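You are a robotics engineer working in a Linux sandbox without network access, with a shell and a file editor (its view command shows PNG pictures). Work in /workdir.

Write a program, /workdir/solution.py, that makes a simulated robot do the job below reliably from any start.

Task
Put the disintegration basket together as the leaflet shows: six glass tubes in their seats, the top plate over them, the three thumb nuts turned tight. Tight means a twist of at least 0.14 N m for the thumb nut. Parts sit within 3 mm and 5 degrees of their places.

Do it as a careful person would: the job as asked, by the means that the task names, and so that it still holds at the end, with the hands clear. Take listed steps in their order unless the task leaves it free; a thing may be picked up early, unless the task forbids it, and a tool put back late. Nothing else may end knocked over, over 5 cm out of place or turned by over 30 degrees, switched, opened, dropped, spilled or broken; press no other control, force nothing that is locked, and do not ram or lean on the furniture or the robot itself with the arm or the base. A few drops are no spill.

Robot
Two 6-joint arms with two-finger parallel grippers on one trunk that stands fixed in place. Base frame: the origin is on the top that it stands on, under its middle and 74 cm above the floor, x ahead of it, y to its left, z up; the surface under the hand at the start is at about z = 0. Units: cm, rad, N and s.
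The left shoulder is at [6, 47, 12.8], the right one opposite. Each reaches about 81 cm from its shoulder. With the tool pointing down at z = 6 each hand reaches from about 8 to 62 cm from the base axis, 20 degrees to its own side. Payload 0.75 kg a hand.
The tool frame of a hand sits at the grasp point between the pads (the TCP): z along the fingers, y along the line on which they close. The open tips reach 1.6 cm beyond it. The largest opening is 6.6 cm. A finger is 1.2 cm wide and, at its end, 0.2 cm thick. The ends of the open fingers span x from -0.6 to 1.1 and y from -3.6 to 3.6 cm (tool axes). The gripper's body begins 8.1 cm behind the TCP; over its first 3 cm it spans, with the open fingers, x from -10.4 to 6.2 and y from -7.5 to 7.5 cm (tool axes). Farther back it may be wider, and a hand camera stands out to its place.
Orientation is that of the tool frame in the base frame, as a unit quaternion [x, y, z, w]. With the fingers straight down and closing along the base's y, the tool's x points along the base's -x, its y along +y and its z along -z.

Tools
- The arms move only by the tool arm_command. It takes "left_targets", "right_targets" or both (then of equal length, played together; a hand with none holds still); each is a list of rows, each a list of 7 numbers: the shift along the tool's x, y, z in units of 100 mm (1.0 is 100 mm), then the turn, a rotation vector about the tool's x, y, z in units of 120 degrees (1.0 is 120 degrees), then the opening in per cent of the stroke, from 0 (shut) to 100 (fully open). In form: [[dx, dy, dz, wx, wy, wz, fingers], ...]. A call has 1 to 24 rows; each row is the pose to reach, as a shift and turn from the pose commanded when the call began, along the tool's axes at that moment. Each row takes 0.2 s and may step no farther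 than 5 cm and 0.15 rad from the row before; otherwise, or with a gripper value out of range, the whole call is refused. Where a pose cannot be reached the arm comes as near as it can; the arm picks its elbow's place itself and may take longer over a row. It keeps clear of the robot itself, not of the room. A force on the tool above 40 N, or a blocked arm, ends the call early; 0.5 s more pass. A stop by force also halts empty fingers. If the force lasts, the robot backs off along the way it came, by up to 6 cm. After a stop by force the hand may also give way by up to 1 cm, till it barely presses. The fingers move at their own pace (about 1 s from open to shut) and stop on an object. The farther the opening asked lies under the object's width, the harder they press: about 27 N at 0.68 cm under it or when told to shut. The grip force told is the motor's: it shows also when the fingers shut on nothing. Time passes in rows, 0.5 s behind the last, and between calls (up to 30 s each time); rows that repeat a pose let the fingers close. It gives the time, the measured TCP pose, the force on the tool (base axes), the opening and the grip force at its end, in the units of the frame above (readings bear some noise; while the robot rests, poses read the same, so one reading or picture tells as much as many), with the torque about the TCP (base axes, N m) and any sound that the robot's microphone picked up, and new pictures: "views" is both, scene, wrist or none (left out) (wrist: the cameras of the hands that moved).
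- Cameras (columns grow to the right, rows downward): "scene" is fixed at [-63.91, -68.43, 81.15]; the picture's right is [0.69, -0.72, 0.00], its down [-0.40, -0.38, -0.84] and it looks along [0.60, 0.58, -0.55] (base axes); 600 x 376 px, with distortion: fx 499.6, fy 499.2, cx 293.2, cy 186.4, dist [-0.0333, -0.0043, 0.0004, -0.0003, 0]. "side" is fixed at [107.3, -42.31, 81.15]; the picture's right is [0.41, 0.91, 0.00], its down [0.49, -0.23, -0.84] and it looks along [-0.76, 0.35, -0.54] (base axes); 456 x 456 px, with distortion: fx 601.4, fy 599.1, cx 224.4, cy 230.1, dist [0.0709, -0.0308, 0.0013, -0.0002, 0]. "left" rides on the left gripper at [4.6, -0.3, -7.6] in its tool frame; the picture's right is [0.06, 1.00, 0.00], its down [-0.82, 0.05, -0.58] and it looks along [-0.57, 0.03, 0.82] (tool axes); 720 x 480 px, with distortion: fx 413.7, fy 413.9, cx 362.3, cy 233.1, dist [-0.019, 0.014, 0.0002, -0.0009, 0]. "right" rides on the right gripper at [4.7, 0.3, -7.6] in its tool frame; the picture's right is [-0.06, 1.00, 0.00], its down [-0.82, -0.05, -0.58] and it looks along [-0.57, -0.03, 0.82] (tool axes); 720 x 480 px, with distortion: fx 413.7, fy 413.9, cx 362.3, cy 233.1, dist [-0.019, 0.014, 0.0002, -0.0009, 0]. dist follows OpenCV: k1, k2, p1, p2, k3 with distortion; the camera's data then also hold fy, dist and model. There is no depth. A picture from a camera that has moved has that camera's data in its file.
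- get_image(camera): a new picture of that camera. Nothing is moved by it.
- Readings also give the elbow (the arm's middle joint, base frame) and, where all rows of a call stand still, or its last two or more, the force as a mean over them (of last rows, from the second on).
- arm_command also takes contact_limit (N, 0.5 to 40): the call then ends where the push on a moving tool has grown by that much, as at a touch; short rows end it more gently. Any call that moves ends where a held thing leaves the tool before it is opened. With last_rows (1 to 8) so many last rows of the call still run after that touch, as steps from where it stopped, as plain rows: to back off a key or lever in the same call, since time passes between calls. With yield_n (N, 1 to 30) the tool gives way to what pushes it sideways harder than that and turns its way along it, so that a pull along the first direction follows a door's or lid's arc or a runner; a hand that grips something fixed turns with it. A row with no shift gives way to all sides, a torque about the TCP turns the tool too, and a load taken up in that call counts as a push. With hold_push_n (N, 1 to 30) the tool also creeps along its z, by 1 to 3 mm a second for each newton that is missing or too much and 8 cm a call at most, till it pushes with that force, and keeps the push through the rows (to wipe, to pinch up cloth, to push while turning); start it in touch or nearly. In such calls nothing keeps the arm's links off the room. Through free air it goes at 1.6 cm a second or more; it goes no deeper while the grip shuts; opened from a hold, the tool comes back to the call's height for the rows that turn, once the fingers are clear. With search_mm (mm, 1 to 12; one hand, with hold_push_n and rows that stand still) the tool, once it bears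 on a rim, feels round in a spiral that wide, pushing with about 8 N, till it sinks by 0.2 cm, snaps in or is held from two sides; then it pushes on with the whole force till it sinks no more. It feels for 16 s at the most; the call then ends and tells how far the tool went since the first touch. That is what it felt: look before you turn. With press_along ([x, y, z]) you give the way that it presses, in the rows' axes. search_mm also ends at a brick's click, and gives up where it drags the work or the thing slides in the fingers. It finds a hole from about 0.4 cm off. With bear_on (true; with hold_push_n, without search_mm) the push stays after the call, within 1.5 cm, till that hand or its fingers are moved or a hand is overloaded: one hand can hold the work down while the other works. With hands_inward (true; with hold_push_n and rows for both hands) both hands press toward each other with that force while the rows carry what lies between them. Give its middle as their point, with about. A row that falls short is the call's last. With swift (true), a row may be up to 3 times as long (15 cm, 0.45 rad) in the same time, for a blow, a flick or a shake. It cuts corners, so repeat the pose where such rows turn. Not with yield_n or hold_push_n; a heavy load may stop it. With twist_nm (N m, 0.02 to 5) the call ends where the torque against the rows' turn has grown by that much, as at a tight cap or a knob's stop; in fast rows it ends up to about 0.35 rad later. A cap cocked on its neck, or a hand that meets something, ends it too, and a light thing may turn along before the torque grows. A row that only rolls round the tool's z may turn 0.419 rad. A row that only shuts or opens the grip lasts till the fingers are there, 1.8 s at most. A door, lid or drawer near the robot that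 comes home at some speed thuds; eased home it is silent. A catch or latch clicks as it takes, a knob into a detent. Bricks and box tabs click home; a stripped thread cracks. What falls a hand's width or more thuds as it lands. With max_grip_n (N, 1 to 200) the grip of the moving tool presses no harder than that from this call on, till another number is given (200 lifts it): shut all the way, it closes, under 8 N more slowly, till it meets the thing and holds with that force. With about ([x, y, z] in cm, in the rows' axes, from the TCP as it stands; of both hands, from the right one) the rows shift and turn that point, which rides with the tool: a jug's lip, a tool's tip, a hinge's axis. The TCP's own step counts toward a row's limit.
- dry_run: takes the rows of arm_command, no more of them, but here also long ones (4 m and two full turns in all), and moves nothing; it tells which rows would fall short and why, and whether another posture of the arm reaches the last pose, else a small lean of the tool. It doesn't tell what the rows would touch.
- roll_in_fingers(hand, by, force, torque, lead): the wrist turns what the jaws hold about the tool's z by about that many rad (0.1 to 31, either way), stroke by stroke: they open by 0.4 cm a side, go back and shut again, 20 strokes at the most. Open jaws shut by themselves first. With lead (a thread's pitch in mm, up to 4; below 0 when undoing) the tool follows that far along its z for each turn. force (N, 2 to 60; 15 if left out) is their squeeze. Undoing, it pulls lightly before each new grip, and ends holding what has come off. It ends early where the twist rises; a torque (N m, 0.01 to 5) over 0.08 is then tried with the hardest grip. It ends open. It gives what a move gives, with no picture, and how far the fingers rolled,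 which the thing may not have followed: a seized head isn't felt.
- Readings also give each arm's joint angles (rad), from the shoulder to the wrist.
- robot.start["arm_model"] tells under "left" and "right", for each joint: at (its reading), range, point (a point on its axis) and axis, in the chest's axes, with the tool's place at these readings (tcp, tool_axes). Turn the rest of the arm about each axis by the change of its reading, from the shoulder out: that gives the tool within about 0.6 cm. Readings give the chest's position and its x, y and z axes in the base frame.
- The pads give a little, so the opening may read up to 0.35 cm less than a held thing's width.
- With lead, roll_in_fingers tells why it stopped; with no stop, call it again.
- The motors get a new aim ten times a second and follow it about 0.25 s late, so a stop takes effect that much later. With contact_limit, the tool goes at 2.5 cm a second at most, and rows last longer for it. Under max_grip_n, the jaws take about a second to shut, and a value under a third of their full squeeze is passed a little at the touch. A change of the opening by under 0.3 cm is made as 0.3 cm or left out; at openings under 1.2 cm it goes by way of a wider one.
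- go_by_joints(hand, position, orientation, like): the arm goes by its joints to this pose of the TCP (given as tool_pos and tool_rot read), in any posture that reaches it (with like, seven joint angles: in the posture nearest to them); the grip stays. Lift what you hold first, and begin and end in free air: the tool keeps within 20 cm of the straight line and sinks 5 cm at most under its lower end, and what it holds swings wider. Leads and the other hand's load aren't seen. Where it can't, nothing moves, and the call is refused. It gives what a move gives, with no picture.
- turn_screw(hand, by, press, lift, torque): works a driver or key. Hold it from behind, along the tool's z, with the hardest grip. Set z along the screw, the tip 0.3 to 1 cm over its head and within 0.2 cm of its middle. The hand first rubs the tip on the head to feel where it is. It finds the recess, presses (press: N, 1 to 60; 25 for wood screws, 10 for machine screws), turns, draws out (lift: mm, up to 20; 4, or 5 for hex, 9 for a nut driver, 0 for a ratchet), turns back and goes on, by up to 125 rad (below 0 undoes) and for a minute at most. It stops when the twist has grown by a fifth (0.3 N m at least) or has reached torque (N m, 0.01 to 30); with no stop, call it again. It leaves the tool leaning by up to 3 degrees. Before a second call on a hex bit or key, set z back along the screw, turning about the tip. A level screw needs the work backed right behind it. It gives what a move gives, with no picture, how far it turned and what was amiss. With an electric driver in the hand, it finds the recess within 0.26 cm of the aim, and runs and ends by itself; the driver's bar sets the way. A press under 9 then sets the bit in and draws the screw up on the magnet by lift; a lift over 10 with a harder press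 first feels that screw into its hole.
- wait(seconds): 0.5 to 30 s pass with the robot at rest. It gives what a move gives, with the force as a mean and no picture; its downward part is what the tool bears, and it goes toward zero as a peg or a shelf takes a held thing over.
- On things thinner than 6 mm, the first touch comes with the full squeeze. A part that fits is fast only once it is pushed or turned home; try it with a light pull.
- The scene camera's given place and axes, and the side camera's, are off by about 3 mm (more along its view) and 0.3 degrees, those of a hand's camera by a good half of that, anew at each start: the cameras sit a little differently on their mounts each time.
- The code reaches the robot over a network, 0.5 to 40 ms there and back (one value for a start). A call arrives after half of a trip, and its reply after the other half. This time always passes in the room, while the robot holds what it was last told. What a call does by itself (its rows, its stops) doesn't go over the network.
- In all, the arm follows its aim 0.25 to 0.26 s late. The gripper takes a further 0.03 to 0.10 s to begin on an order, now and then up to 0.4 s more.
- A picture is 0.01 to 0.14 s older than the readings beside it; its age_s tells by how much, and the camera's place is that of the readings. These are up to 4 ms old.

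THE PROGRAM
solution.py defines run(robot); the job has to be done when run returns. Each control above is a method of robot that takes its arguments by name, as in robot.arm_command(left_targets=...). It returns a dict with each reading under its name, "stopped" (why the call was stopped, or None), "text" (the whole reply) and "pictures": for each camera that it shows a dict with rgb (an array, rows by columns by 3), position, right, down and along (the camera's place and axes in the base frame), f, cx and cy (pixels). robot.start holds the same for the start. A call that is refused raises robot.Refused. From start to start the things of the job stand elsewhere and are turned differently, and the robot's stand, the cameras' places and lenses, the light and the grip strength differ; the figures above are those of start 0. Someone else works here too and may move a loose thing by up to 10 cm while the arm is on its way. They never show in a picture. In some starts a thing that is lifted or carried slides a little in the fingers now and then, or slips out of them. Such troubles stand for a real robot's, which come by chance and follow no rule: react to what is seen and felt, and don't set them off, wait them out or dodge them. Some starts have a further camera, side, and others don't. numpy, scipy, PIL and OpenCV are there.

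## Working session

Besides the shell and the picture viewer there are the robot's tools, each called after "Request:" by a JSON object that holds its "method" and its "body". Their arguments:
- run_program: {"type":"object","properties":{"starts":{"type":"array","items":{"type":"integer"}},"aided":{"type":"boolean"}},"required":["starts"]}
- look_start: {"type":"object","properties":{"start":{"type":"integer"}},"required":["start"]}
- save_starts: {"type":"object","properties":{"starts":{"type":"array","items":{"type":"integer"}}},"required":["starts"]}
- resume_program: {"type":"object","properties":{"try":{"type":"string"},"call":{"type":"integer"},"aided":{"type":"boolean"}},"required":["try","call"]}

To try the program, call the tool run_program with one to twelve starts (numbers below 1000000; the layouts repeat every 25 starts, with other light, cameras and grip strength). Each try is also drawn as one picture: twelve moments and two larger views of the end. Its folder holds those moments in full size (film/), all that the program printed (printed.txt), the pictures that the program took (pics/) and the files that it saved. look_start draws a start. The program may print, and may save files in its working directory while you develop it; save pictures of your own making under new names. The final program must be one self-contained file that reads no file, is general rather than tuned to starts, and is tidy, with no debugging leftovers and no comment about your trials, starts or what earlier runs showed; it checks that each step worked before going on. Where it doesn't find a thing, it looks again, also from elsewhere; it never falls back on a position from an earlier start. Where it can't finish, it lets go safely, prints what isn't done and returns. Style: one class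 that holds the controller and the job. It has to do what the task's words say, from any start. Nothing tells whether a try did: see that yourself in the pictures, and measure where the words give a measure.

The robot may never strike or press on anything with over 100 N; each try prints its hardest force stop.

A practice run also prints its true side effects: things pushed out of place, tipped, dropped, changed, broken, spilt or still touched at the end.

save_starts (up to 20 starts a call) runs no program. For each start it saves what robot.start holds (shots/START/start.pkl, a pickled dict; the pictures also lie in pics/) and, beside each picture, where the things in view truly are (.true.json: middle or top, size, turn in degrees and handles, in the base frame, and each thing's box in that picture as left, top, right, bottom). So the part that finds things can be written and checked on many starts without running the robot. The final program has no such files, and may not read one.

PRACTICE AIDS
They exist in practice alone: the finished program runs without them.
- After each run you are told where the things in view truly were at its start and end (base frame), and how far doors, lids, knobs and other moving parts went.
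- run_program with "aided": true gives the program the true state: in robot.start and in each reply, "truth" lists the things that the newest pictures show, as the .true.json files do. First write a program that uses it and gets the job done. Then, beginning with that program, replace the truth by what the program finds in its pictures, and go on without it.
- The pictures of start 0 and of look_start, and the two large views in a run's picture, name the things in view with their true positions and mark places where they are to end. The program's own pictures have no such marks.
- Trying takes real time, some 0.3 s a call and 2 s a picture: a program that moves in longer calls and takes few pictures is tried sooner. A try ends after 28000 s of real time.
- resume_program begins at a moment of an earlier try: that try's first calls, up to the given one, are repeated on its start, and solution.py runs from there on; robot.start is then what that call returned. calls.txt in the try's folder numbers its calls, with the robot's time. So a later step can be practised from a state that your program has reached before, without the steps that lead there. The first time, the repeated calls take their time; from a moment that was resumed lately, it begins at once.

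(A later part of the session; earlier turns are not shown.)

```bash
cd /workdir; wc -l src/*.py; ls runs | tail -20
```

```text
   202 src/p1_geometry.py
   118 src/p2_space.py
   373 src/p3_vision.py
   260 src/p4_finding.py
    48 src/p4z_grips.py
   350 src/p5_control.py
   214 src/p6_seeing.py
   195 src/p7_handling.py
   284 src/p8_job.py
  2044 total
025_start13
025_start18
025_start22
025_start6
026_start6
027_start6
028_start6
029_start6
030_start6
031_start6
032_start6
033_start6
034_start0
034_start1
034_start10
034_start13
034_start14
034_start17
034_start18
034_start22
```

```bash
cd /workdir; cat src/p8_job.py
```

```text
    # ----------------------------------------------------------------------------- the steps

    def reach_excess(self, spot):
        """How much farther the spot lies than both arms reach with ease."""
        return max(norm((spot - self.shoulder(hand))[:2]) for hand in HANDS) - 50

    def centre_basket(self):
        """Bring the basket to where both arms reach all of it."""
        basket = self.basket
        here = basket.pose[:3, 3]
        solids = self.things(basket)
        spots = [np.array([x, y, here[2]]) for x in np.arange(15, 25) for y in np.arange(-4, 4.1, 0.5)]
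        for spot in sorted(spots, key=lambda p: max(self.reach_excess(p), 0) + 0.1 * norm(p - here) + 0.15 * abs(p[0] - 18)):
            way = [shifted(basket.pose, share * (spot - here)) for share in np.linspace(0, 1, 9)]
            rooms = [distances(apply(T, PART_SKIN['basket']), solids).min() for T in way]
            if rooms[-1] > 1.2 and min(rooms) >= min(rooms[0] - 0.1, 0.6):
                return self.shift_basket(way[-1])
        raise Trouble('there is no room for the basket')

    def insert_tube(self, tube, grip):
        """Take a standing tube to a free seat."""
        hand, basket = grip.hand, self.basket
        self.park(other_hand(hand))
        self.take(tube, grip)
        closing = heading(tube.held[1, :3])
        places = [Record(seat=k, offset=flat_pose(*polar(a, SEAT_RING, SEAT_FLOOR), a - closing + half + aside),
                         cost=-0.3 * norm((seat_pose(basket, k)[:3, 3] - self.shoulder(hand))[:2]))
                  for k, a in enumerate(SEAT_ANGLES) if k not in basket.filled
                  for half in (0, np.pi) for aside in (0, 0.1, -0.1, 0.2, -0.2)]
        place = self.mate(hand, places, 9.4, FRAME_TOP - SEAT_FLOOR, 0)
        self.forget(tube)
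        basket.filled.add(place.seat)
        view = self.look(hand)
        self.relocate(basket, view)
        if tube_in_seat(view, basket, place.seat) < 0.5:
            basket.filled.remove(place.seat)
            raise Trouble('a tube does not stand in its seat')

    def stand_tube(self, tube):
        """Look closely at a lying tube and stand it on the table."""
        middle = apply(tube.pose, TUBE_L / 2 * Z)
        hand = self.nearer_hand(middle)
        self.park(other_hand(hand))
        side = np.sign(self.shoulder(hand)[1])
        views = [view for swing, pitch in ((0, 0.1), (0.6, -0.45)) if (view := self.observe(hand, middle, 20, swing * side, pitch))]
        if views:
            self.relocate(tube, views[0])
            tube.pose = fit_model(views, tube.pose, tube_edges, (9, 6, 4, 3), (0.15, 0.15, 0.001, 1, 1, 1)).pose
        self.turn_upright(hand, tube)
        if abs(tube.pose[2, 2]) > 0.9:
            tube.pose = pose(None, self.surface(apply(tube.pose, TUBE_L / 2 * Z)))

    def standing_grips(self, tube):
        return self.grips_from_above(self.nearer_hand(tube.pose[:3, 3]), tube.pose @ pose(None, TUBE_L * Z), 1.5, (3.9, 3.3))

    def next_tube(self):
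        tubes = self.loose('tube')
        lying = [tube for tube in tubes if tube.pose[2, 2] < 0.9]
        on_frame = [tube for tube in lying if distances(tube_axis(tube.pose), part_solids(self.basket)).min() < TUBE_R + 0.3]
        standing = [(grip, tube) for tube in tubes if tube.pose[2, 2] >= 0.9 for grip in self.standing_grips(tube)[:1]]
        if on_frame:
            self.stand_tube(on_frame[0])
        elif self.reach_excess(self.basket.pose[:3, 3]) > 1.5:
            self.centre_basket()
        elif standing:
            grip, tube = min(standing, key=lambda pair: pair[0].cost)
            self.insert_tube(tube, grip)
        elif lying:
            self.stand_tube(lying[self.random.integers(len(lying))])
        else:
            raise Trouble('a tube was not found')

    def put_plate_on(self):
        if not self.loose('plate'):
            raise Trouble('the top plate was not found')
        plate = self.loose('plate')[0]
        hand = self.nearer_hand(plate.pose[:3, 3])
        self.park(other_hand(hand))
        grips = self.grips_from_above(hand, plate.pose @ pose(None, STEM_TOP * Z), 2.2, [3.2])
        self.take(plate, self.best(hand, grips))
        self.mate(hand, [Record(offset=flat_pose(0, 0, SHOULDER, a), cost=0) for a in POST_ANGLES - np.pi / 2], 2.3, POST_TOP - SHOULDER, 0)
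        self.forget(plate)
        self.basket.capped = True
        self.relocate(self.basket, self.look(hand))

    def next_nut(self):
        """Look closely at a nut; put it on a stud if it is upright, or else give it a quarter turn."""
        if not self.loose('nut'):
            raise Trouble('a nut was not found')
        nut = max(self.loose('nut'), key=lambda nut: nut.merit)
        spot = self.surface(apply(nut.pose, 0.8 * Z))
        hand = self.nearer_hand(spot)
        self.park(other_hand(hand))
        side, views, fit = -np.sign(self.shoulder(hand)[1]), [], None
        for swing, pitch in ((0, 0), (1.3, 0), (-0.6, -0.4)):
            if view := self.observe(hand, spot + 0.6 * Z, 16, swing * side, pitch, 0.35):
                views.append(view)
                fit = fit_nut(views, spot, nut.expected)
                if fit and fit.pose[2, 2] > 0.9 and fit.score > 0.88:
                    break
        if fit is None:
            self.blanks.append(spot)
            return self.forget(nut)
        nut.pose, nut.merit = fit.pose, 9
        if nut.pose[2, 2] > 0.9:
            return self.put_nut_on(hand, nut)
        self.turn_upright(hand, nut)
        nut.expected = nut.pose[:3, 2]

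    def put_nut_on(self, hand, nut):
        basket = self.basket
        grips = self.grips_from_above(hand, nut.pose @ pose(None, NUT_H * Z), 0.9, (3.4, 2.8), 0.2)
        self.take(nut, self.best(hand, grips))
        facing = heading(-nut.held[0, :3])
        place = self.mate(hand, [
            Record(stud=k, offset=flat_pose(*polar(a, POST_RING, TUBE_TOP), a + np.pi + aside - facing), cost=abs(aside))
            for k, a in enumerate(POST_ANGLES) if k not in basket.nuts for aside in (0, 0.5, -0.5)], 1.7, POST_TOP - TUBE_TOP, 0.45)
        self.forget(nut)
        basket.nuts.add(place.stud)
        view = self.look(hand)
        self.relocate(basket, view)
        if nut_on_stud(view, basket, place.stud).score < 0.6:
            raise Trouble('a nut does not sit on its stud')

    def fork_plan(self, stud, place):
        """The roomiest way to work on this nut with the basket standing at place, or None.

        One hand turns the nut. The basket would spin along, so the other hand makes a fork round a second stud.
        """
        basket, plans = Record(pose=place), []
        nut = stud_pose(basket, stud)[:3, 3]
        solids = [TABLE] + self.things(self.basket)
        for hand in HANDS:
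            helper = other_hand(hand)
            rolls = [self.solve(hand, over_nut(basket, stud, roll)) for roll in np.linspace(-SWING, SWING, 5)]
            if any(q is None for q in rolls) or abs(rolls[0][5] - rolls[-1][5]) > np.pi:
                continue
            for second, tilt, aside in itertools.product({0, 1, 2} - {stud}, (1.12, 1.0), np.linspace(-0.36, 0.36, 7)):
                post = stud_pose(basket, second)[:3, 3]
                fork = pose(downward(heading(nut - post) + aside, -tilt), post + 0.95 * Z) @ pose(None, (-PAD_X, 0, -1.15))
                way = [self.solve(helper, fork @ pose(None, -back * Z)) for back in (0, 2, 4)]
                if any(q is None for q in way) or (room := self.room(helper, way, hand_points(3.4), solids)) < 0.3:
                    continue
                beside_it = arm_solids(self.arms[helper].chain, way[0] + self.arms[helper].offsets, 2.2)
                room = min(room, self.room(hand, rolls, hand_points(NUT_OPENING), solids + beside_it), 10 * min(q[4] - 0.35 for q in way))
                plans.append(Record(hand=hand, second=second, place=place, pose=fork, hover=way[-1], room=room,
                                    merit=min(room, 2.0) - abs(aside)))
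        return max((plan for plan in plans if plan.room > 0), key=lambda plan: plan.merit, default=None)

    def centre_on_nut(self, hand, stud, lift=0.0):
        """Bring the open fingers round the nut, ready for a stroke; gives the nut's height over the plate."""
        basket, arm = self.basket, self.arms[hand]
        home = stud_pose(basket, stud)
        fit = locate(self.look(hand), [shifted(home, height * Z) for height in (0.05, 0.4)], nut_edges,
                     square_grid(1.5, 0.05), (0.01, 0.01, 0.001, 0.3, 0.3, 0.3))
        if fit.score < 0.7:
            raise Trouble('a nut is not seen on its stud')
        basket.pose = shifted(basket.pose, (fit.pose - home)[:3, 3] * (1, 1, 0))
        self.settle(hand, over_nut(basket, stud, SWING) @ pose(None, (-0.15, 0, -lift)), 0.12, (0, 0, TIP), 0.12)
        self.send(hand, [self.resting_aim(hand, arm.q)])
        return (fit.pose - home)[2, 3]

    def tighten(self, stud):
        """Screw a nut down and twist it tight, while the other hand keeps the basket from spinning."""
        basket = self.basket
        plan = self.fork_plan(stud, basket.pose)
        if plan is None or plan.room < 0.8:
            plans = [(plan, yaw) for yaw in np.radians(np.arange(-170, 171, 10))
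                     if (plan := self.fork_plan(stud, basket.pose @ flat_pose(0, 0, 0, yaw)))]
            if not plans:
                return self.centre_basket()
            self.shift_basket(max(plans, key=lambda pair: pair[0].merit - 0.2 * abs(pair[1]))[0].place)
            plan = self.fork_plan(stud, basket.pose)
            if plan is None:
                raise Trouble('there is no room for both hands')
        hand, helper = plan.hand, other_hand(plan.hand)
        self.park(hand)
        self.travel(helper, plan.hover, 3.4)
        self.settle(helper, plan.pose @ pose(None, -3 * Z), 0.15, (0, 0, TIP))
        self.settle(helper, plan.pose, 0.1, (0, 0, TIP), 0.1)
        self.grip(helper, 2 * (NUT_R if plan.second in basket.nuts else STUD_R) + 0.25)
        self.travel(hand, self.solve(hand, shifted(over_nut(basket, stud, SWING), 3.5 * Z)), NUT_OPENING)
        self.centre_on_nut(hand, stud, 1.8)
        self.screw(hand, stud, self.solve(helper, plan.pose, self.arms[helper].q, 0.0))
        basket.tight.add(stud)
        for arm in (hand, helper):
            self.let_go(arm, 1.0, 4.5)
            self.park(arm)
        self.find_basket()

    def stroke(self, hand, twist):
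        """Grip the nut and turn it; gives whether the twist grew by so much on the way."""
        try:
            self.roll(hand, 2 * SWING, 0, 0.27, 2, twist_nm=twist)
        except Trouble as stop:
            if 'torque' not in str(stop):
                raise
            return True
        return False

    def screw(self, hand, stud, fork):
        """Turn the nut until it is down and tight; the other arm is to stay in the posture fork."""
        arm, hard, astray = self.arms[hand], 0, True
        for count in range(45):
            if astray or count % 3 == 0:
                self.steady(other_hand(hand), fork)
                self.centre_on_nut(hand, stud)
            stopped = self.stroke(hand, max(0.16, 0.21 - 0.015 * hard))
            if abs(arm.opening - GRIPPED['nut']) > 0.25:
                raise Trouble('the fingers missed the nut')
            astray = stopped or arm.twist > 0.125
            if stopped:
                self.grip(hand, NUT_OPENING)
                if self.centre_on_nut(hand, stud) < 0.15:
                    return
            else:
                self.roll(hand, -2 * SWING, NUT_OPENING)
            hard += astray
            if hard > 4:
                break
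        raise Trouble('a nut does not come tight')

    def next_step(self):
        basket = self.basket
        if len(basket.filled) < 6:
            self.next_tube()
        elif not basket.capped:
            self.put_plate_on()
        elif basket.nuts - basket.tight:
            self.tighten(min(basket.nuts - basket.tight))
        elif len(basket.nuts) < 3:
            self.next_nut()

    def recover(self):
        """Put down what the hands hold, and take them out of the way."""
        for hand, arm in self.arms.items():
            if arm.load and abs(arm.opening - arm.load.width) < 0.25:
                with suppress(Trouble):
                    self.move(hand, shifted(self.tool(hand), 1.5 * Z))
                with suppress(Trouble):
                    self.set_down(hand)
            if arm.load and abs(arm.opening - arm.load.width) < 0.25:
                height = apply(self.tool(hand) @ arm.load.held, PART_SKIN[arm.load.kind])[:, 2].min()
                with suppress(Trouble):
                    self.move(hand, shifted(self.tool(hand), -height * Z), 0.5, contact_limit=10)
            with suppress(Trouble):
                if arm.load or self.room(hand, [arm.q], self.skin(hand), self.obstacles(hand)) < 0.5:
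                    self.let_go(hand)
        for hand in HANDS:
            with suppress(Trouble):
                self.park(hand)

    def left_to_do(self):
        """How many of each kind of step are still open."""
        basket = self.basket or Record(filled=(), capped=False, nuts=(), tight=())
        return {'tubes to seat': 6 - len(basket.filled), 'top plate to put on': 1 - basket.capped,
                'nuts to put on': 3 - len(basket.nuts), 'nuts to tighten': 3 - len(basket.tight)}

    def assemble(self):
        """Work step by step, and look over the table anew after each setback."""
        fewest, surveyed = sum(self.left_to_do().values()), False
        for _ in range(80):
            try:
                if self.basket is None:
                    self.calibrate()
                if not surveyed:
                    self.survey()
                    surveyed = True
                self.next_step()
            except (Trouble, ValueError) as trouble:
                print('Looking again:', trouble)
                self.setbacks, surveyed = self.setbacks + 1, False
                self.recover()
            if (still := sum(self.left_to_do().values())) < fewest:
                fewest, self.setbacks = still, 0
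            if (surveyed and not still) or self.setbacks > 9:
                break
        undone = [f'{count} {what}' for what, count in self.left_to_do().items() if count]
        print('Not done: ' + ', '.join(undone) if undone else 'The basket is put together.')


def run(robot):
    BasketJob(robot).assemble()
```

```bash
cd /workdir; cat src/p7_handling.py
```

```text
    # ------------------------------------------------------------------------------ handling

    def ranked(self, hand, options, least=0.0, skip=None):
        """The options (tool pose, way back from it, opening, cost) for which the hand has reach and room, the best first."""
        solids, found = self.obstacles(hand, skip), []
        for option in options:
            postures = [self.solve(hand, shifted(option.pose, share * option.back)) for share in (0, 0.5, 1)]
            if any(q is None for q in postures):
                continue
            room = self.room(hand, postures, hand_points(option.opening), solids)
            if room >= least:
                cost = option.cost + self.effort(hand, postures[0]) - 5 * min(room, 0.5)
                cost += self.random.normal(0, 0.15 * min(self.setbacks, 4))
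                found.append(Record(**{**vars(option), 'hand': hand, 'q': postures[0], 'hover': postures[2], 'cost': cost}))
        return sorted(found, key=lambda option: option.cost)

    def best(self, hand, options, least=0.0):
        """The best option that the hand can get to."""
        for option in self.ranked(hand, options, least)[:6]:
            if self.route(hand, option.hover) is not None:
                return option
        raise Trouble('there is no room for the hand')

    def grips_from_above(self, hand, top, depth, openings, across=PAD_X):
        """The grips on a standing thing for which there is room: upright ones, or else slanting ones."""
        for pitches in ((0,), (0.25, -0.25), (0.5, -0.5)):
            grips = self.ranked(hand, [grip for pitch in pitches for grip in upright_grips(top, depth, ALL_ROUND, openings, across, pitch)])
            if grips:
                break
        return grips

    def reach_for(self, part, grip):
        """Bring the open fingers round a part, guided by the camera; gives the last picture on the way."""
        hand, relative = grip.hand, inv(part.pose) @ grip.pose
        self.travel(hand, grip.hover, grip.opening)
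        for _ in range(3):
            view, before = self.look(hand), grip.pose
            self.relocate(part, view)
            grip.pose = part.pose @ relative
            if not self.ranked(hand, [grip], -0.15):
                raise Trouble('there is no room for the hand')
            self.settle(hand, shifted(grip.pose, 0.8 * grip.back), 0.12, height=0.3)
            if norm(difference(grip.pose, before)[3:]) < 0.6:
                break
        self.move(hand, shifted(grip.pose, 0.2 * grip.back), 0.7)
        self.settle(hand, grip.pose, 0.08, (0, 0, TIP), 0.1)
        return view

    def take(self, part, grip):
        """Grip a part and lift it clear."""
        hand, arm = grip.hand, self.arms[grip.hand]
        view = self.reach_for(part, grip)
        slack = np.maximum(SLACK[part.kind], (0, 0, 0, 0, 0, 0.3))
        part.pose = fit_model([view, self.look(hand)], part.pose, model_of(part), (6, 4, 3, 2, 2), slack).pose
        if abs(self.grip(hand, 0) - GRIPPED[part.kind]) > 0.3:
            raise Trouble(f'the fingers missed the {part.kind}')
        arm.load, part.width, part.held = part, arm.opening, inv(self.tool(hand)) @ part.pose
        part.up = getattr(grip, 'up', Z)
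        self.move(hand, shifted(self.tool(hand), 3 * Z), 0.5)
        self.see_load(self.look(hand))

    def let_go(self, hand, wider=0.8, back=4.0):
        """Open the fingers a little and draw them straight back."""
        arm = self.arms[hand]
        if arm.load:
            arm.load.pose, arm.load = self.tool(hand) @ arm.load.held, None
        self.grip(hand, arm.opening + wider)
        self.move(hand, self.tool(hand) @ pose(None, -back * Z), 0.8)

    def free_spots(self, hand, margin):
        """Bare spots of the table within easy reach, the nearest to the hand first."""
        spots = grid_points(TABLE_AREA, 2.5).reshape(-1, 3).astype(float)
        spots = spots[(spots[:, 0] > -2) & (spots[:, 0] < 34) & (np.abs(spots[:, 1]) < 42)]
        radii = norm((spots - self.shoulder(hand))[:, :2], axis=1)
        solids = self.things() + [cylinder(self.basket.pose, DISC_R + 4, 0, 9)]
        free = np.min([distances(spots + z * Z, solids) for z in (0.4, 3)], axis=0)
        worth = np.minimum(free, margin + 3) - 0.08 * norm((spots - self.tool(hand)[:3, 3])[:, :2], axis=1)
        worth -= 0.3 * np.maximum(27 - radii, 0)
        return [spots[k] for k in np.argsort(-worth) if free[k] > margin and 20 < radii[k] < 46]

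    def set_down(self, hand):
        """Put the part in the hand down on a free spot, with the side up that it was gripped for."""
        load = self.arms[hand].load

        def tool_pose(spot, yaw):
            R = self.tool(hand)[:3, :3]
            R = align(R @ load.held[:3, :3] @ load.up, Z) @ R
            R = turn((yaw - heading(R[:, 1])) * Z) @ R
            points = apply(pose(R) @ load.held, PART_SKIN[load.kind])
            return pose(R, spot - (*points.mean(0)[:2], points[:, 2].min()))

        def choice(spot, yaw, cost):
            """A part that is left lying is best taken again if it lies across the arm."""
            T = tool_pose(spot, yaw)
            cost += 3 * abs((T @ load.held)[:3, 2] @ polar(self.outward(hand, spot)))
            return Record(pose=T, back=3 * Z, opening=load.width + 1, cost=cost, spot=spot, yaw=yaw)

        lying = load.kind == 'tube' and abs(load.up[2]) < 0.9
        spots = self.free_spots(hand, DISC_R + 1.5 if load.kind == 'plate' or lying else 3.0)
        for first in range(0, len(spots), 12):
            options = [choice(spot, yaw, 0.03 * k) for k, spot in enumerate(spots[first:first + 12]) for yaw in ALL_ROUND]
            with suppress(Trouble):
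                option = self.best(hand, options, -0.1)
                break
        else:
            raise Trouble('there is no free spot on the table')
        self.travel(hand, option.hover)
        with suppress(Trouble):
            self.see_load(self.look(hand))
        goal = tool_pose(option.spot, option.yaw)
        self.settle(hand, shifted(goal, 0.8 * Z), 0.3, height=0.2)
        self.move(hand, shifted(goal, -0.15 * Z), 0.2, learn=False)
        self.let_go(hand, 1.0)
        load.pose = self.stood_up(load.pose)

    def turn_upright(self, hand, part):
        """Give a part a quarter turn toward upright; where there is no room for that, lay it down in a better place."""
        try:
            grip = self.best(hand, righting_grips(part, True))
        except Trouble:
            grip = self.best(hand, righting_grips(part, False))
        self.take(part, grip)
        self.set_down(hand)

    def mate(self, hand, places, clear, entry, rest):
        """Lower the part in the hand into its place on the basket; gives the place that was chosen.

        Over a place, the part moves freely at the height clear, meets the basket at entry, and comes to rest at rest.
        """
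        load, basket = self.arms[hand].load, self.basket

        def goal(place, height, off=0.0):
            return shifted(basket.pose @ place.offset, height * Z + off) @ inv(load.held)

        def measure():
            view = self.look(hand)
            self.see_load(view)
            self.relocate(basket, view)

        def seen_in_place():
            measure()
            miss = difference(self.tool(hand) @ load.held, goal(place, rest) @ load.held)
            return norm(miss[:2]) < 0.12 and norm(miss[3:5]) < 0.2 and miss[5] < 0.4

        place = self.best(hand, [Record(**vars(place), pose=goal(place, 0), back=(clear + 1.5) * Z, opening=load.width + 0.7)
                                 for place in places], -0.2)
        self.travel(hand, place.hover)
        measure()
        self.settle(hand, goal(place, clear), 0.12, load.held[:3, 3], 0.2)
        for attempt in range(14):
            self.settle(hand, goal(place, entry + 0.5), 0.2, load.held[:3, 3])
            measure()
            off = polar(2.4 * attempt, 0.05 * np.sqrt(max(attempt - 2, 0)))
            sunk = self.sink(hand, goal(place, entry, off), load.held[:3, 3], entry - rest)
            if sunk > max(0.25, entry - rest - 0.35) and (load.kind == 'plate' or seen_in_place()):
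                self.let_go(hand, 0.7, 5.5)
                return place
            self.move(hand, shifted(self.tool(hand), (goal(place, entry + 0.5) - self.tool(hand))[2, 3] * Z))
        self.move(hand, goal(place, clear + 1))
        raise Trouble(f'the {load.kind} does not go into its place')

    def shift_basket(self, goal):
        """Move the basket to a pose on the table: by the plate's stem if that is on, or else by a post."""
        basket = self.basket
        motion = goal @ inv(basket.pose)
        if basket.capped:
            grips = upright_grips(shifted(basket.pose, (SHOULDER + STEM_TOP) * Z), 2.2, ALL_ROUND, [2.8], 0.1)
        else:
            grips = [grip for a in POST_ANGLES for depth in ([0.75] if basket.filled else [3.5]) for grip in upright_grips(
                basket.pose @ flat_pose(*polar(a, POST_RING, POST_TOP), a), depth, np.pi / 2 + np.radians([0, 25, 155, 180, 205, 335]), [2.4])]
        lift = 0.5 * Z * (not basket.filled)
        for grip in sorted((g for hand in HANDS for g in self.ranked(hand, grips)), key=lambda g: g.cost):
            hand = grip.hand
            path = self.line(hand, shifted(motion @ grip.pose, lift), start=grip.q)
            if path and abs(path[-1][5]) < 2.8 and self.room(hand, path, hand_points(2.8), self.obstacles(hand, basket)) > 0.3:
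                break
        else:
            raise Trouble('there is no room to move the basket')
        self.park(other_hand(hand))
        self.reach_for(basket, grip)
        if self.grip(hand, 0) < 0.2:
            raise Trouble('the fingers missed the basket')
        held = inv(self.tool(hand)) @ basket.pose
        end = motion @ self.tool(hand)
        try:
            self.move(hand, shifted(self.tool(hand), lift), 0.3)
            self.move(hand, shifted(end, lift), 0.7)
            self.move(hand, end, 0.2, learn=False)
        finally:
            T = self.tool(hand) @ held
            basket.pose = flat_pose(*T[:2, 3], basket.pose[2, 3], heading(T[:3, 0]))
        self.let_go(hand, 1.2, 5.0)
        self.park(hand)
        self.find_basket()
```

```bash
cd /workdir; cat src/p5_control.py
```

```text
# ------------------------------------------------------------------------------------ the job

CLEAR_Z, SWING, NUT_OPENING = 9.3, 0.8, 2.8
UNEXPLORED = [block(pose(), (-12, -44, 0), (38, 44, 10))]
SURVEY = ((20, 3, 0), (26, 13, 0), (29, 25, 0), (27, 38, 0), (18, 24, 1.4), (15, 33, 0), (2, 32, 0), (0, 21, 0), (12, 14, 0))
SLACK = {'tube': (0.02, 0.02, 0.001, 0.3, 0.3, 0.1), 'nut': (0.01, 0.01, 0.001, 0.3, 0.3, 0.03),
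         'plate': (0.05, 0.05, 0.2, 1, 1, 0.3), 'basket': (0.003, 0.003, 0.2, 1, 1, 0.2)}


def other_hand(hand):
    return HANDS[1 - HANDS.index(hand)]


class Trouble(Exception):
    """A step did not work and has to be tried afresh."""


class BasketJob:
    """The controller of both arms, and the job."""

    def __init__(self, robot):
        self.robot = robot
        start = robot.start
        self.arms = {}
        for hand in HANDS:
            chain = make_chain(start['arm_model'][hand], np.array(start['chest position']))
            seen = make_view(start['pictures'][hand] if hand in start['pictures']
                             else robot.get_image(camera=hand)['pictures'][hand])
            self.arms[hand] = Record(
                chain=chain, q=chain.at.copy(), bias=np.zeros(6), fingers=STROKE, load=None, in_step=False,
                given_mount=inv(chain.tool) @ seen.pose, offsets=np.zeros(6), mount_error=np.zeros(6), tip_seen=None)
        self.note(start)
        for arm in self.arms.values():
            arm.aim = arm.q - SAG * gravity_load(arm.chain, arm.q)
        self.random = np.random.default_rng(0)
        self.basket, self.setbacks = None, 0
        self.parts, self.boards, self.blanks = [], [], []
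        self.leaflet = leaflet_solids(flat_pose(30, 0, 0), 64)
        self.unexplored = UNEXPLORED

    # ------------------------------------------------------------------------------ the arms

    def note(self, reply):
        """Take the readings of a reply."""
        for hand, arm in self.arms.items():
            q = np.array(reply[hand + '_joint angles'])[JOINTS]
            T, axes, points = forward(arm.chain, q)
            J = jacobian(T, axes, points)[3:]
            arm.q = q + J.T @ np.linalg.solve(J @ J.T + 100 * np.eye(3), reply[hand + '_tool_pos'] - T[:3, 3])
            arm.opening = reply[hand + '_opening']
            arm.force = np.array(reply[hand + '_contact_force'])
            arm.twist = -T[:3, 2] @ reply[hand + '_ft_torque']
        return reply

    def tool(self, hand, q=None):
        """The calibrated pose of the tool."""
        arm = self.arms[hand]
        return forward(arm.chain, (arm.q if q is None else q) + arm.offsets)[0]

    def mount(self, hand):
        """The calibrated pose of the hand's camera in the tool frame."""
        arm = self.arms[hand]
        return arm.given_mount @ nudge(arm.mount_error)

    def shoulder(self, hand):
        return self.arms[hand].chain.points[1]

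    def outward(self, hand, point):
        """The heading from the arm's shoulder to the point."""
        return heading(np.asarray(point)[:2] - self.shoulder(hand)[:2])

    def nearer_hand(self, point):
        return min(HANDS, key=lambda hand: norm((point - self.shoulder(hand))[:2]))

    def solve(self, hand, T, seed=None, spare=0.1):
        """Joint readings at which the tool has the pose T, with spare angle to limits and stretched joints, or None."""
        arm = self.arms[hand]
        q = posture(arm.chain, T) if seed is None else inverse(arm.chain, T, seed + arm.offsets)
        if q is None:
            return None
        q = q - arm.offsets
        low = np.maximum(arm.chain.limits[:, 0], (-9, -9, 0.2, -2.3, 0.2, -9))
        high = np.minimum(arm.chain.limits[:, 1], (9, 9, 9, 2.3, 9, 9))
        return q if (q > low + spare).all() and (q < high - spare).all() else None

    def line(self, hand, goal, step=1.0, start=None):
        """Joint readings along the straight way to goal, or None where the arm cannot follow it."""
        q = self.arms[hand].q if start is None else start
        begin = self.tool(hand, q)
        way = difference(goal, begin)
        count = int(max(norm(way[3:]) / step, norm(way[:3]) / 0.1)) + 1
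        path = []
        for k in range(1, count + 1):
            ahead = self.solve(hand, blend(begin, goal, k / count), q, 0.0)
            if ahead is None or np.abs(ahead - q).max() > 0.6:
                return None
            path.append(q := ahead)
        return path

    def sweep(self, hand, start, goal, step=3.0):
        """Joint readings along the straight way in joint space."""
        coarse = [self.tool(hand, start + s * (goal - start)) for s in np.linspace(0, 1, 7)]
        ways = np.array([difference(b, a) for a, b in zip(coarse, coarse[1:])])
        count = int(6 * max(norm(ways[:, 3:], axis=1).max() / step, norm(ways[:, :3], axis=1).max() / 0.125)) + 1
        return [start + (goal - start) * k / count for k in range(1, count + 1)]

    def resting_aim(self, hand, q):
        """The motors' aim that holds the arm at q with no friction at work."""
        arm = self.arms[hand]
        return q + arm.bias - SAG * gravity_load(arm.chain, q)

    def follow(self, hand, path, learn=True, **options):
        """Drive through a list of joint readings, leading each joint by its sag and friction."""
        arm = self.arms[hand]
        aims, q, aim = [], arm.q, arm.aim
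        sense = np.zeros(6)
        for ahead in path:
            moving = np.abs(ahead - q) > 0.0007
            sense = np.where(moving, np.sign(ahead - q), sense)
            aim = np.where(sense != 0, self.resting_aim(hand, ahead) + sense * DEAD_BAND, aim)
            aims.append(aim)
            q = np.where(moving, ahead, q)
        self.send(hand, aims + [aim], **options)
        if learn:
            arm.bias = np.clip(arm.bias + np.where(sense != 0, 0.6 * np.clip(path[-1] - arm.q, -0.03, 0.03), 0), -0.05, 0.05)

    def send(self, hand, aims, **options):
        """Send motor aims as rows of arm_command."""
        arm = self.arms[hand]
        begin = last = forward(arm.chain, arm.aim)[0]
        steps = []
        for aim in aims:
            goal = forward(arm.chain, aim)[0]
            way = difference(goal, last)
            count = int(max(norm(way[3:]) / 4.8, norm(way[:3]) / 0.145)) + 1
            steps += [blend(last, goal, k / count) for k in range(1, count + 1)]
            last = goal
        arm.aim = aims[-1]
        for first in range(0, len(steps), 24):
            moves = [inv(begin) @ T for T in steps[first:first + 24]]
            self.command(hand, [(M, arm.fingers) for M in moves], **options)
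            begin = begin @ moves[-1]

    def command(self, hand, moves, **options):
        """One call of arm_command; each move is a pose in the tool frame and an opening."""
        arm = self.arms[hand]
        rows = [[*map(float, np.r_[M[:3, 3] / 10, turn_vector(M[:3, :3]) / np.radians(120), 100 * width / STROKE])]
                for M, width in moves]
        try:
            stopped = self.note(self.robot.arm_command(**{hand + '_targets': rows}, **options))['stopped']
        except self.robot.Refused as refusal:
            stopped = str(refusal)
        if stopped:
            arm.aim, arm.in_step = arm.q.copy(), False
            raise Trouble(stopped)

    def jump(self, hand, q):
        """Go by joints to these readings; this also makes the motors' aim known exactly."""
        arm = self.arms[hand]
        aim = q - SAG * gravity_load(arm.chain, q) + np.sign(q - arm.q) * DEAD_BAND
        T = forward(arm.chain, aim)[0]
        try:
            reply = self.note(self.robot.go_by_joints(
                hand=hand, position=T[:3, 3].tolist(), orientation=Rotation.from_matrix(T[:3, :3]).as_quat().tolist(),
                like=np.insert(aim, 2, 0.0).tolist()))
        except self.robot.Refused:
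            return
        arm.in_step = not reply['stopped']
        arm.aim, arm.bias = aim if arm.in_step else arm.q.copy(), np.zeros(6)

    def move(self, hand, goal, step=1.0, **options):
        """Move the tool straight to a pose."""
        path = self.line(hand, goal, step)
        if path is None:
            raise Trouble('a pose is out of reach')
        self.follow(hand, path, **options)

    def settle(self, hand, goal, within=0.05, point=(0, 0, 0), height=0.15, tries=7):
        """Move to a pose and correct until the given point of the tool lies close to its place."""
        for _ in range(tries):
            now = self.tool(hand)
            miss = apply(goal, point) - apply(now, point)
            if norm(miss[:2]) < within and abs(miss[2]) < height and norm(difference(goal, now)[:3]) < 0.015:
                break
            self.move(hand, goal)
            within *= 1.1

    def steady(self, hand, q):
        """Work against the slow creep of an arm that is to stay in the posture q."""
        arm = self.arms[hand]
        if norm(difference(self.tool(hand, q), self.tool(hand))[3:]) > 0.12:
            self.send(hand, [arm.aim + 0.7 * (q - arm.q)])

    def joint_steps(self, hand, goal, point):
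        """The steps of waist, shoulder, wrist and roll that bring a point of the tool, and its heading, to those of goal.

        Also gives how far the step of each joint takes the point.
        """
        arm = self.arms[hand]
        T, axes, points = forward(arm.chain, arm.q + arm.offsets)
        J = jacobian(T @ pose(None, point), axes, points)[2:] * (1, 1, 0, 0, 1, 1)
        steps = np.linalg.lstsq(J, difference(goal @ pose(None, point), T @ pose(None, point))[2:])[0]
        return steps, (J[1:] * steps).T

    def sink(self, hand, goal, point, depth):
        """Lower a point of the tool through its place in goal and on by depth; gives how far below that place it got.

        The point is lined up first. Then the shoulder alone moves, since each joint that moves adds scatter.
        """
        arm = self.arms[hand]
        eased = False
        for attempt in range(14):
            steps, ways = self.joint_steps(hand, goal, point)
            if norm(ways[0] + ways[4]) > 0.04 + 0.02 * eased + 0.005 * attempt or abs(steps[5] - steps[0]) > 0.008:
                self.follow(hand, [arm.q + steps * (1, 0, 0, 0, 1, 1)])
                eased = False
            elif eased:
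                break
            else:
                self.send(hand, [np.where(SHOULDER_JOINT, arm.aim, self.resting_aim(hand, arm.q))] * 2)
                eased = True
        level, angle = apply(goal, point)[2], arm.q[1] + steps[1]
        for down in np.arange(0.3, depth + 0.5, 0.25):
            lower = np.where(SHOULDER_JOINT, angle - down * steps[1] / ways[1, 2], arm.q)
            self.send(hand, [np.where(SHOULDER_JOINT, self.resting_aim(hand, lower) + DEAD_BAND, arm.aim)] * 2)
            sunk = level - apply(self.tool(hand), point)[2]
            if sunk > depth - 0.1 or down - sunk > 0.45:
                break
        return sunk

    def grip(self, hand, width, **options):
        """Set the fingers to a width, with the arm at ease so that it does not creep; gives the opening reached."""
        arm = self.arms[hand]
        self.send(hand, [self.resting_aim(hand, arm.q)])
        arm.fingers = float(np.clip(width, 0, STROKE))
        self.command(hand, [(np.eye(4), arm.fingers)] * 3, **options)
        return arm.opening

    def roll(self, hand, angle, width, pace=0.41, rest=0, **options):
        """Set the fingers to a width, then turn the tool about its own z by the last joint alone."""
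        arm = self.arms[hand]
        turns = np.linspace(0, angle, int(np.ceil(abs(angle) / pace)) + 1)
        arm.aim = inverse(arm.chain, forward(arm.chain, arm.aim)[0] @ flat_pose(0, 0, 0, angle), arm.aim + np.eye(6)[5] * angle)
        arm.fingers = width
        self.command(hand, [(flat_pose(0, 0, 0, part), width) for part in [*turns] + [angle] * rest], **options)

    # ------------------------------------------------------------------------- keeping clear

    def fixtures(self):
        """What stands on the table other than the parts."""
        bases = [flat_pose(*self.shoulder(hand)[:2], 0) for hand in HANDS]
        return MAST + self.leaflet + [cylinder(base, *size) for base in bases for size in ((11.0, 0, 2.5), (7.5, 0, 16))]

    def things(self, skip=None):
        """The solids of all that stands on the table, but for the part skip and what the hands hold."""
        left_out = [skip] + [arm.load for arm in self.arms.values()]
        parts = [part for part in self.parts if not any(part is other for other in left_out)]
        return self.fixtures() + self.boards + [solid for part in parts for solid in part_solids(part)]

    def obstacles(self, hand, skip=None):
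        """The solids that this hand has to keep clear of."""
        other = self.arms[other_hand(hand)]
        return [TABLE] + self.unexplored + self.things(skip) + arm_solids(other.chain, other.q + other.offsets, other.opening)

    def skin(self, hand, opening=None):
        """The points of the hand and of its load, in tool axes, with the room that each needs."""
        arm = self.arms[hand]
        points = hand_points(max(arm.opening, arm.fingers) if opening is None else opening)
        if arm.load is None:
            return points
        carried = apply(arm.load.held, PART_SKIN[arm.load.kind])
        return np.vstack([points, np.c_[carried, np.full(len(carried), 0.4)]])

    def room(self, hand, postures, skin, solids):
        """The least spare room that hand and forearm have in these postures."""
        arm = self.arms[hand]
        points, needs = [], []
        for q in postures:
            T, _, joints = forward(arm.chain, q + arm.offsets)
            points += [apply(T, skin[:, :3]), np.linspace(joints[2], joints[4], 8)]
            needs += [skin[:, 3], np.full(8, 5.0)]
        return (distances(np.vstack(points), solids) - np.concatenate(needs)).min()

    def route(self, hand, goal):
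        """A clear way to the posture goal as a list of joint readings, or None.

        It leads over the tops of all parts where it can, since one may have been moved since it was seen.
        """
        start = self.arms[hand].q
        skin, solids = self.skin(hand), self.obstacles(hand)
        ends = [min(0.5, self.room(hand, [q], skin, solids) - 0.1) for q in (start, goal)]
        far = norm(difference(self.tool(hand, goal), self.tool(hand)) * (6, 6, 6, 1, 1, 0)) > 4
        first, last = (far * max(0, CLEAR_Z + 0.7 - apply(self.tool(hand, q), skin[:, :3])[:, 2].min()) for q in (start, goal))

        def raised(q, height):
            T = self.tool(hand, q)
            inward = polar(self.outward(hand, T[:3, 3]), -1.0)
            tries = (self.solve(hand, shifted(T, height * (Z + back * inward)), q) for back in (0, 0.4, 0.8))
            return next((found for found in tries if found is not None), None) if height else q

        def detours():
            for more in (0, 3, 7, 12):
                yield [raised(start, first + more), raised(goal, last + more)]
            for height in (0, 4, 8):
                yield from ([raised(start, height)], [raised(goal, height)], [raised(start, height), raised(goal, height)])
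            home = self.home(hand)
            yield from ([raised(start, a), home, raised(goal, b)] for a in (first + 2, 0) for b in (last + 2, 0))
            for _ in range(25):
                middle = (start + goal + home) / 3 + self.random.normal(0, (0.3, 0.2, 0.2, 0.4, 0.2, 0.8))
                yield [raised(start, 5), self.solve(hand, self.tool(hand, middle), middle), raised(goal, 5)]

        for vias in detours():
            if any(via is None for via in vias):
                continue
            stops = [start, *(via for via in vias if via is not start and via is not goal), goal]
            legs = list(zip(stops, stops[1:]))
            needs = [min([0.5] + ends[:1] * (a is start) + ends[1:] * (b is goal)) for a, b in legs]
            if all(self.room(hand, self.sweep(hand, a, b, 1.5), skin, solids) >= need for (a, b), need in zip(legs, needs)):
                return [q for a, b in legs for q in self.sweep(hand, a, b) + [b]][:-1]
        return None

    def travel(self, hand, goal, opening=None):
        """Go to a posture round all that is known to stand in the way."""
        arm = self.arms[hand]
        if opening is not None:
            arm.fingers = opening
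        path = None if goal is None else self.route(hand, goal)
        if path is None:
            raise Trouble('there is no clear way for the arm')
        self.follow(hand, path)
        if not arm.in_step and self.room(hand, [goal], self.skin(hand), self.obstacles(hand)) > 1.0:
            self.jump(hand, goal)

    def home(self, hand):
        """The posture in which the arm waits, high over its own side."""
        shoulder = self.shoulder(hand)
        way = -np.sign(shoulder[1]) * 0.75
        return self.solve(hand, pose(downward(way), (*(shoulder + polar(way, 19))[:2], 27)))

    def park(self, hand):
        if np.abs(self.arms[hand].q - self.home(hand)).max() > 0.15:
            self.travel(hand, self.home(hand))

    def effort(self, hand, q):
        """How far the posture is from the present one and from easy ones."""
        return (0.3 * norm(q - self.arms[hand].q) + 0.3 * abs(q[3]) + 0.15 * abs(q[5])
                + 3 * max(0.6 - q[2], 0) + 3 * max(0.7 - q[4], 0))
```

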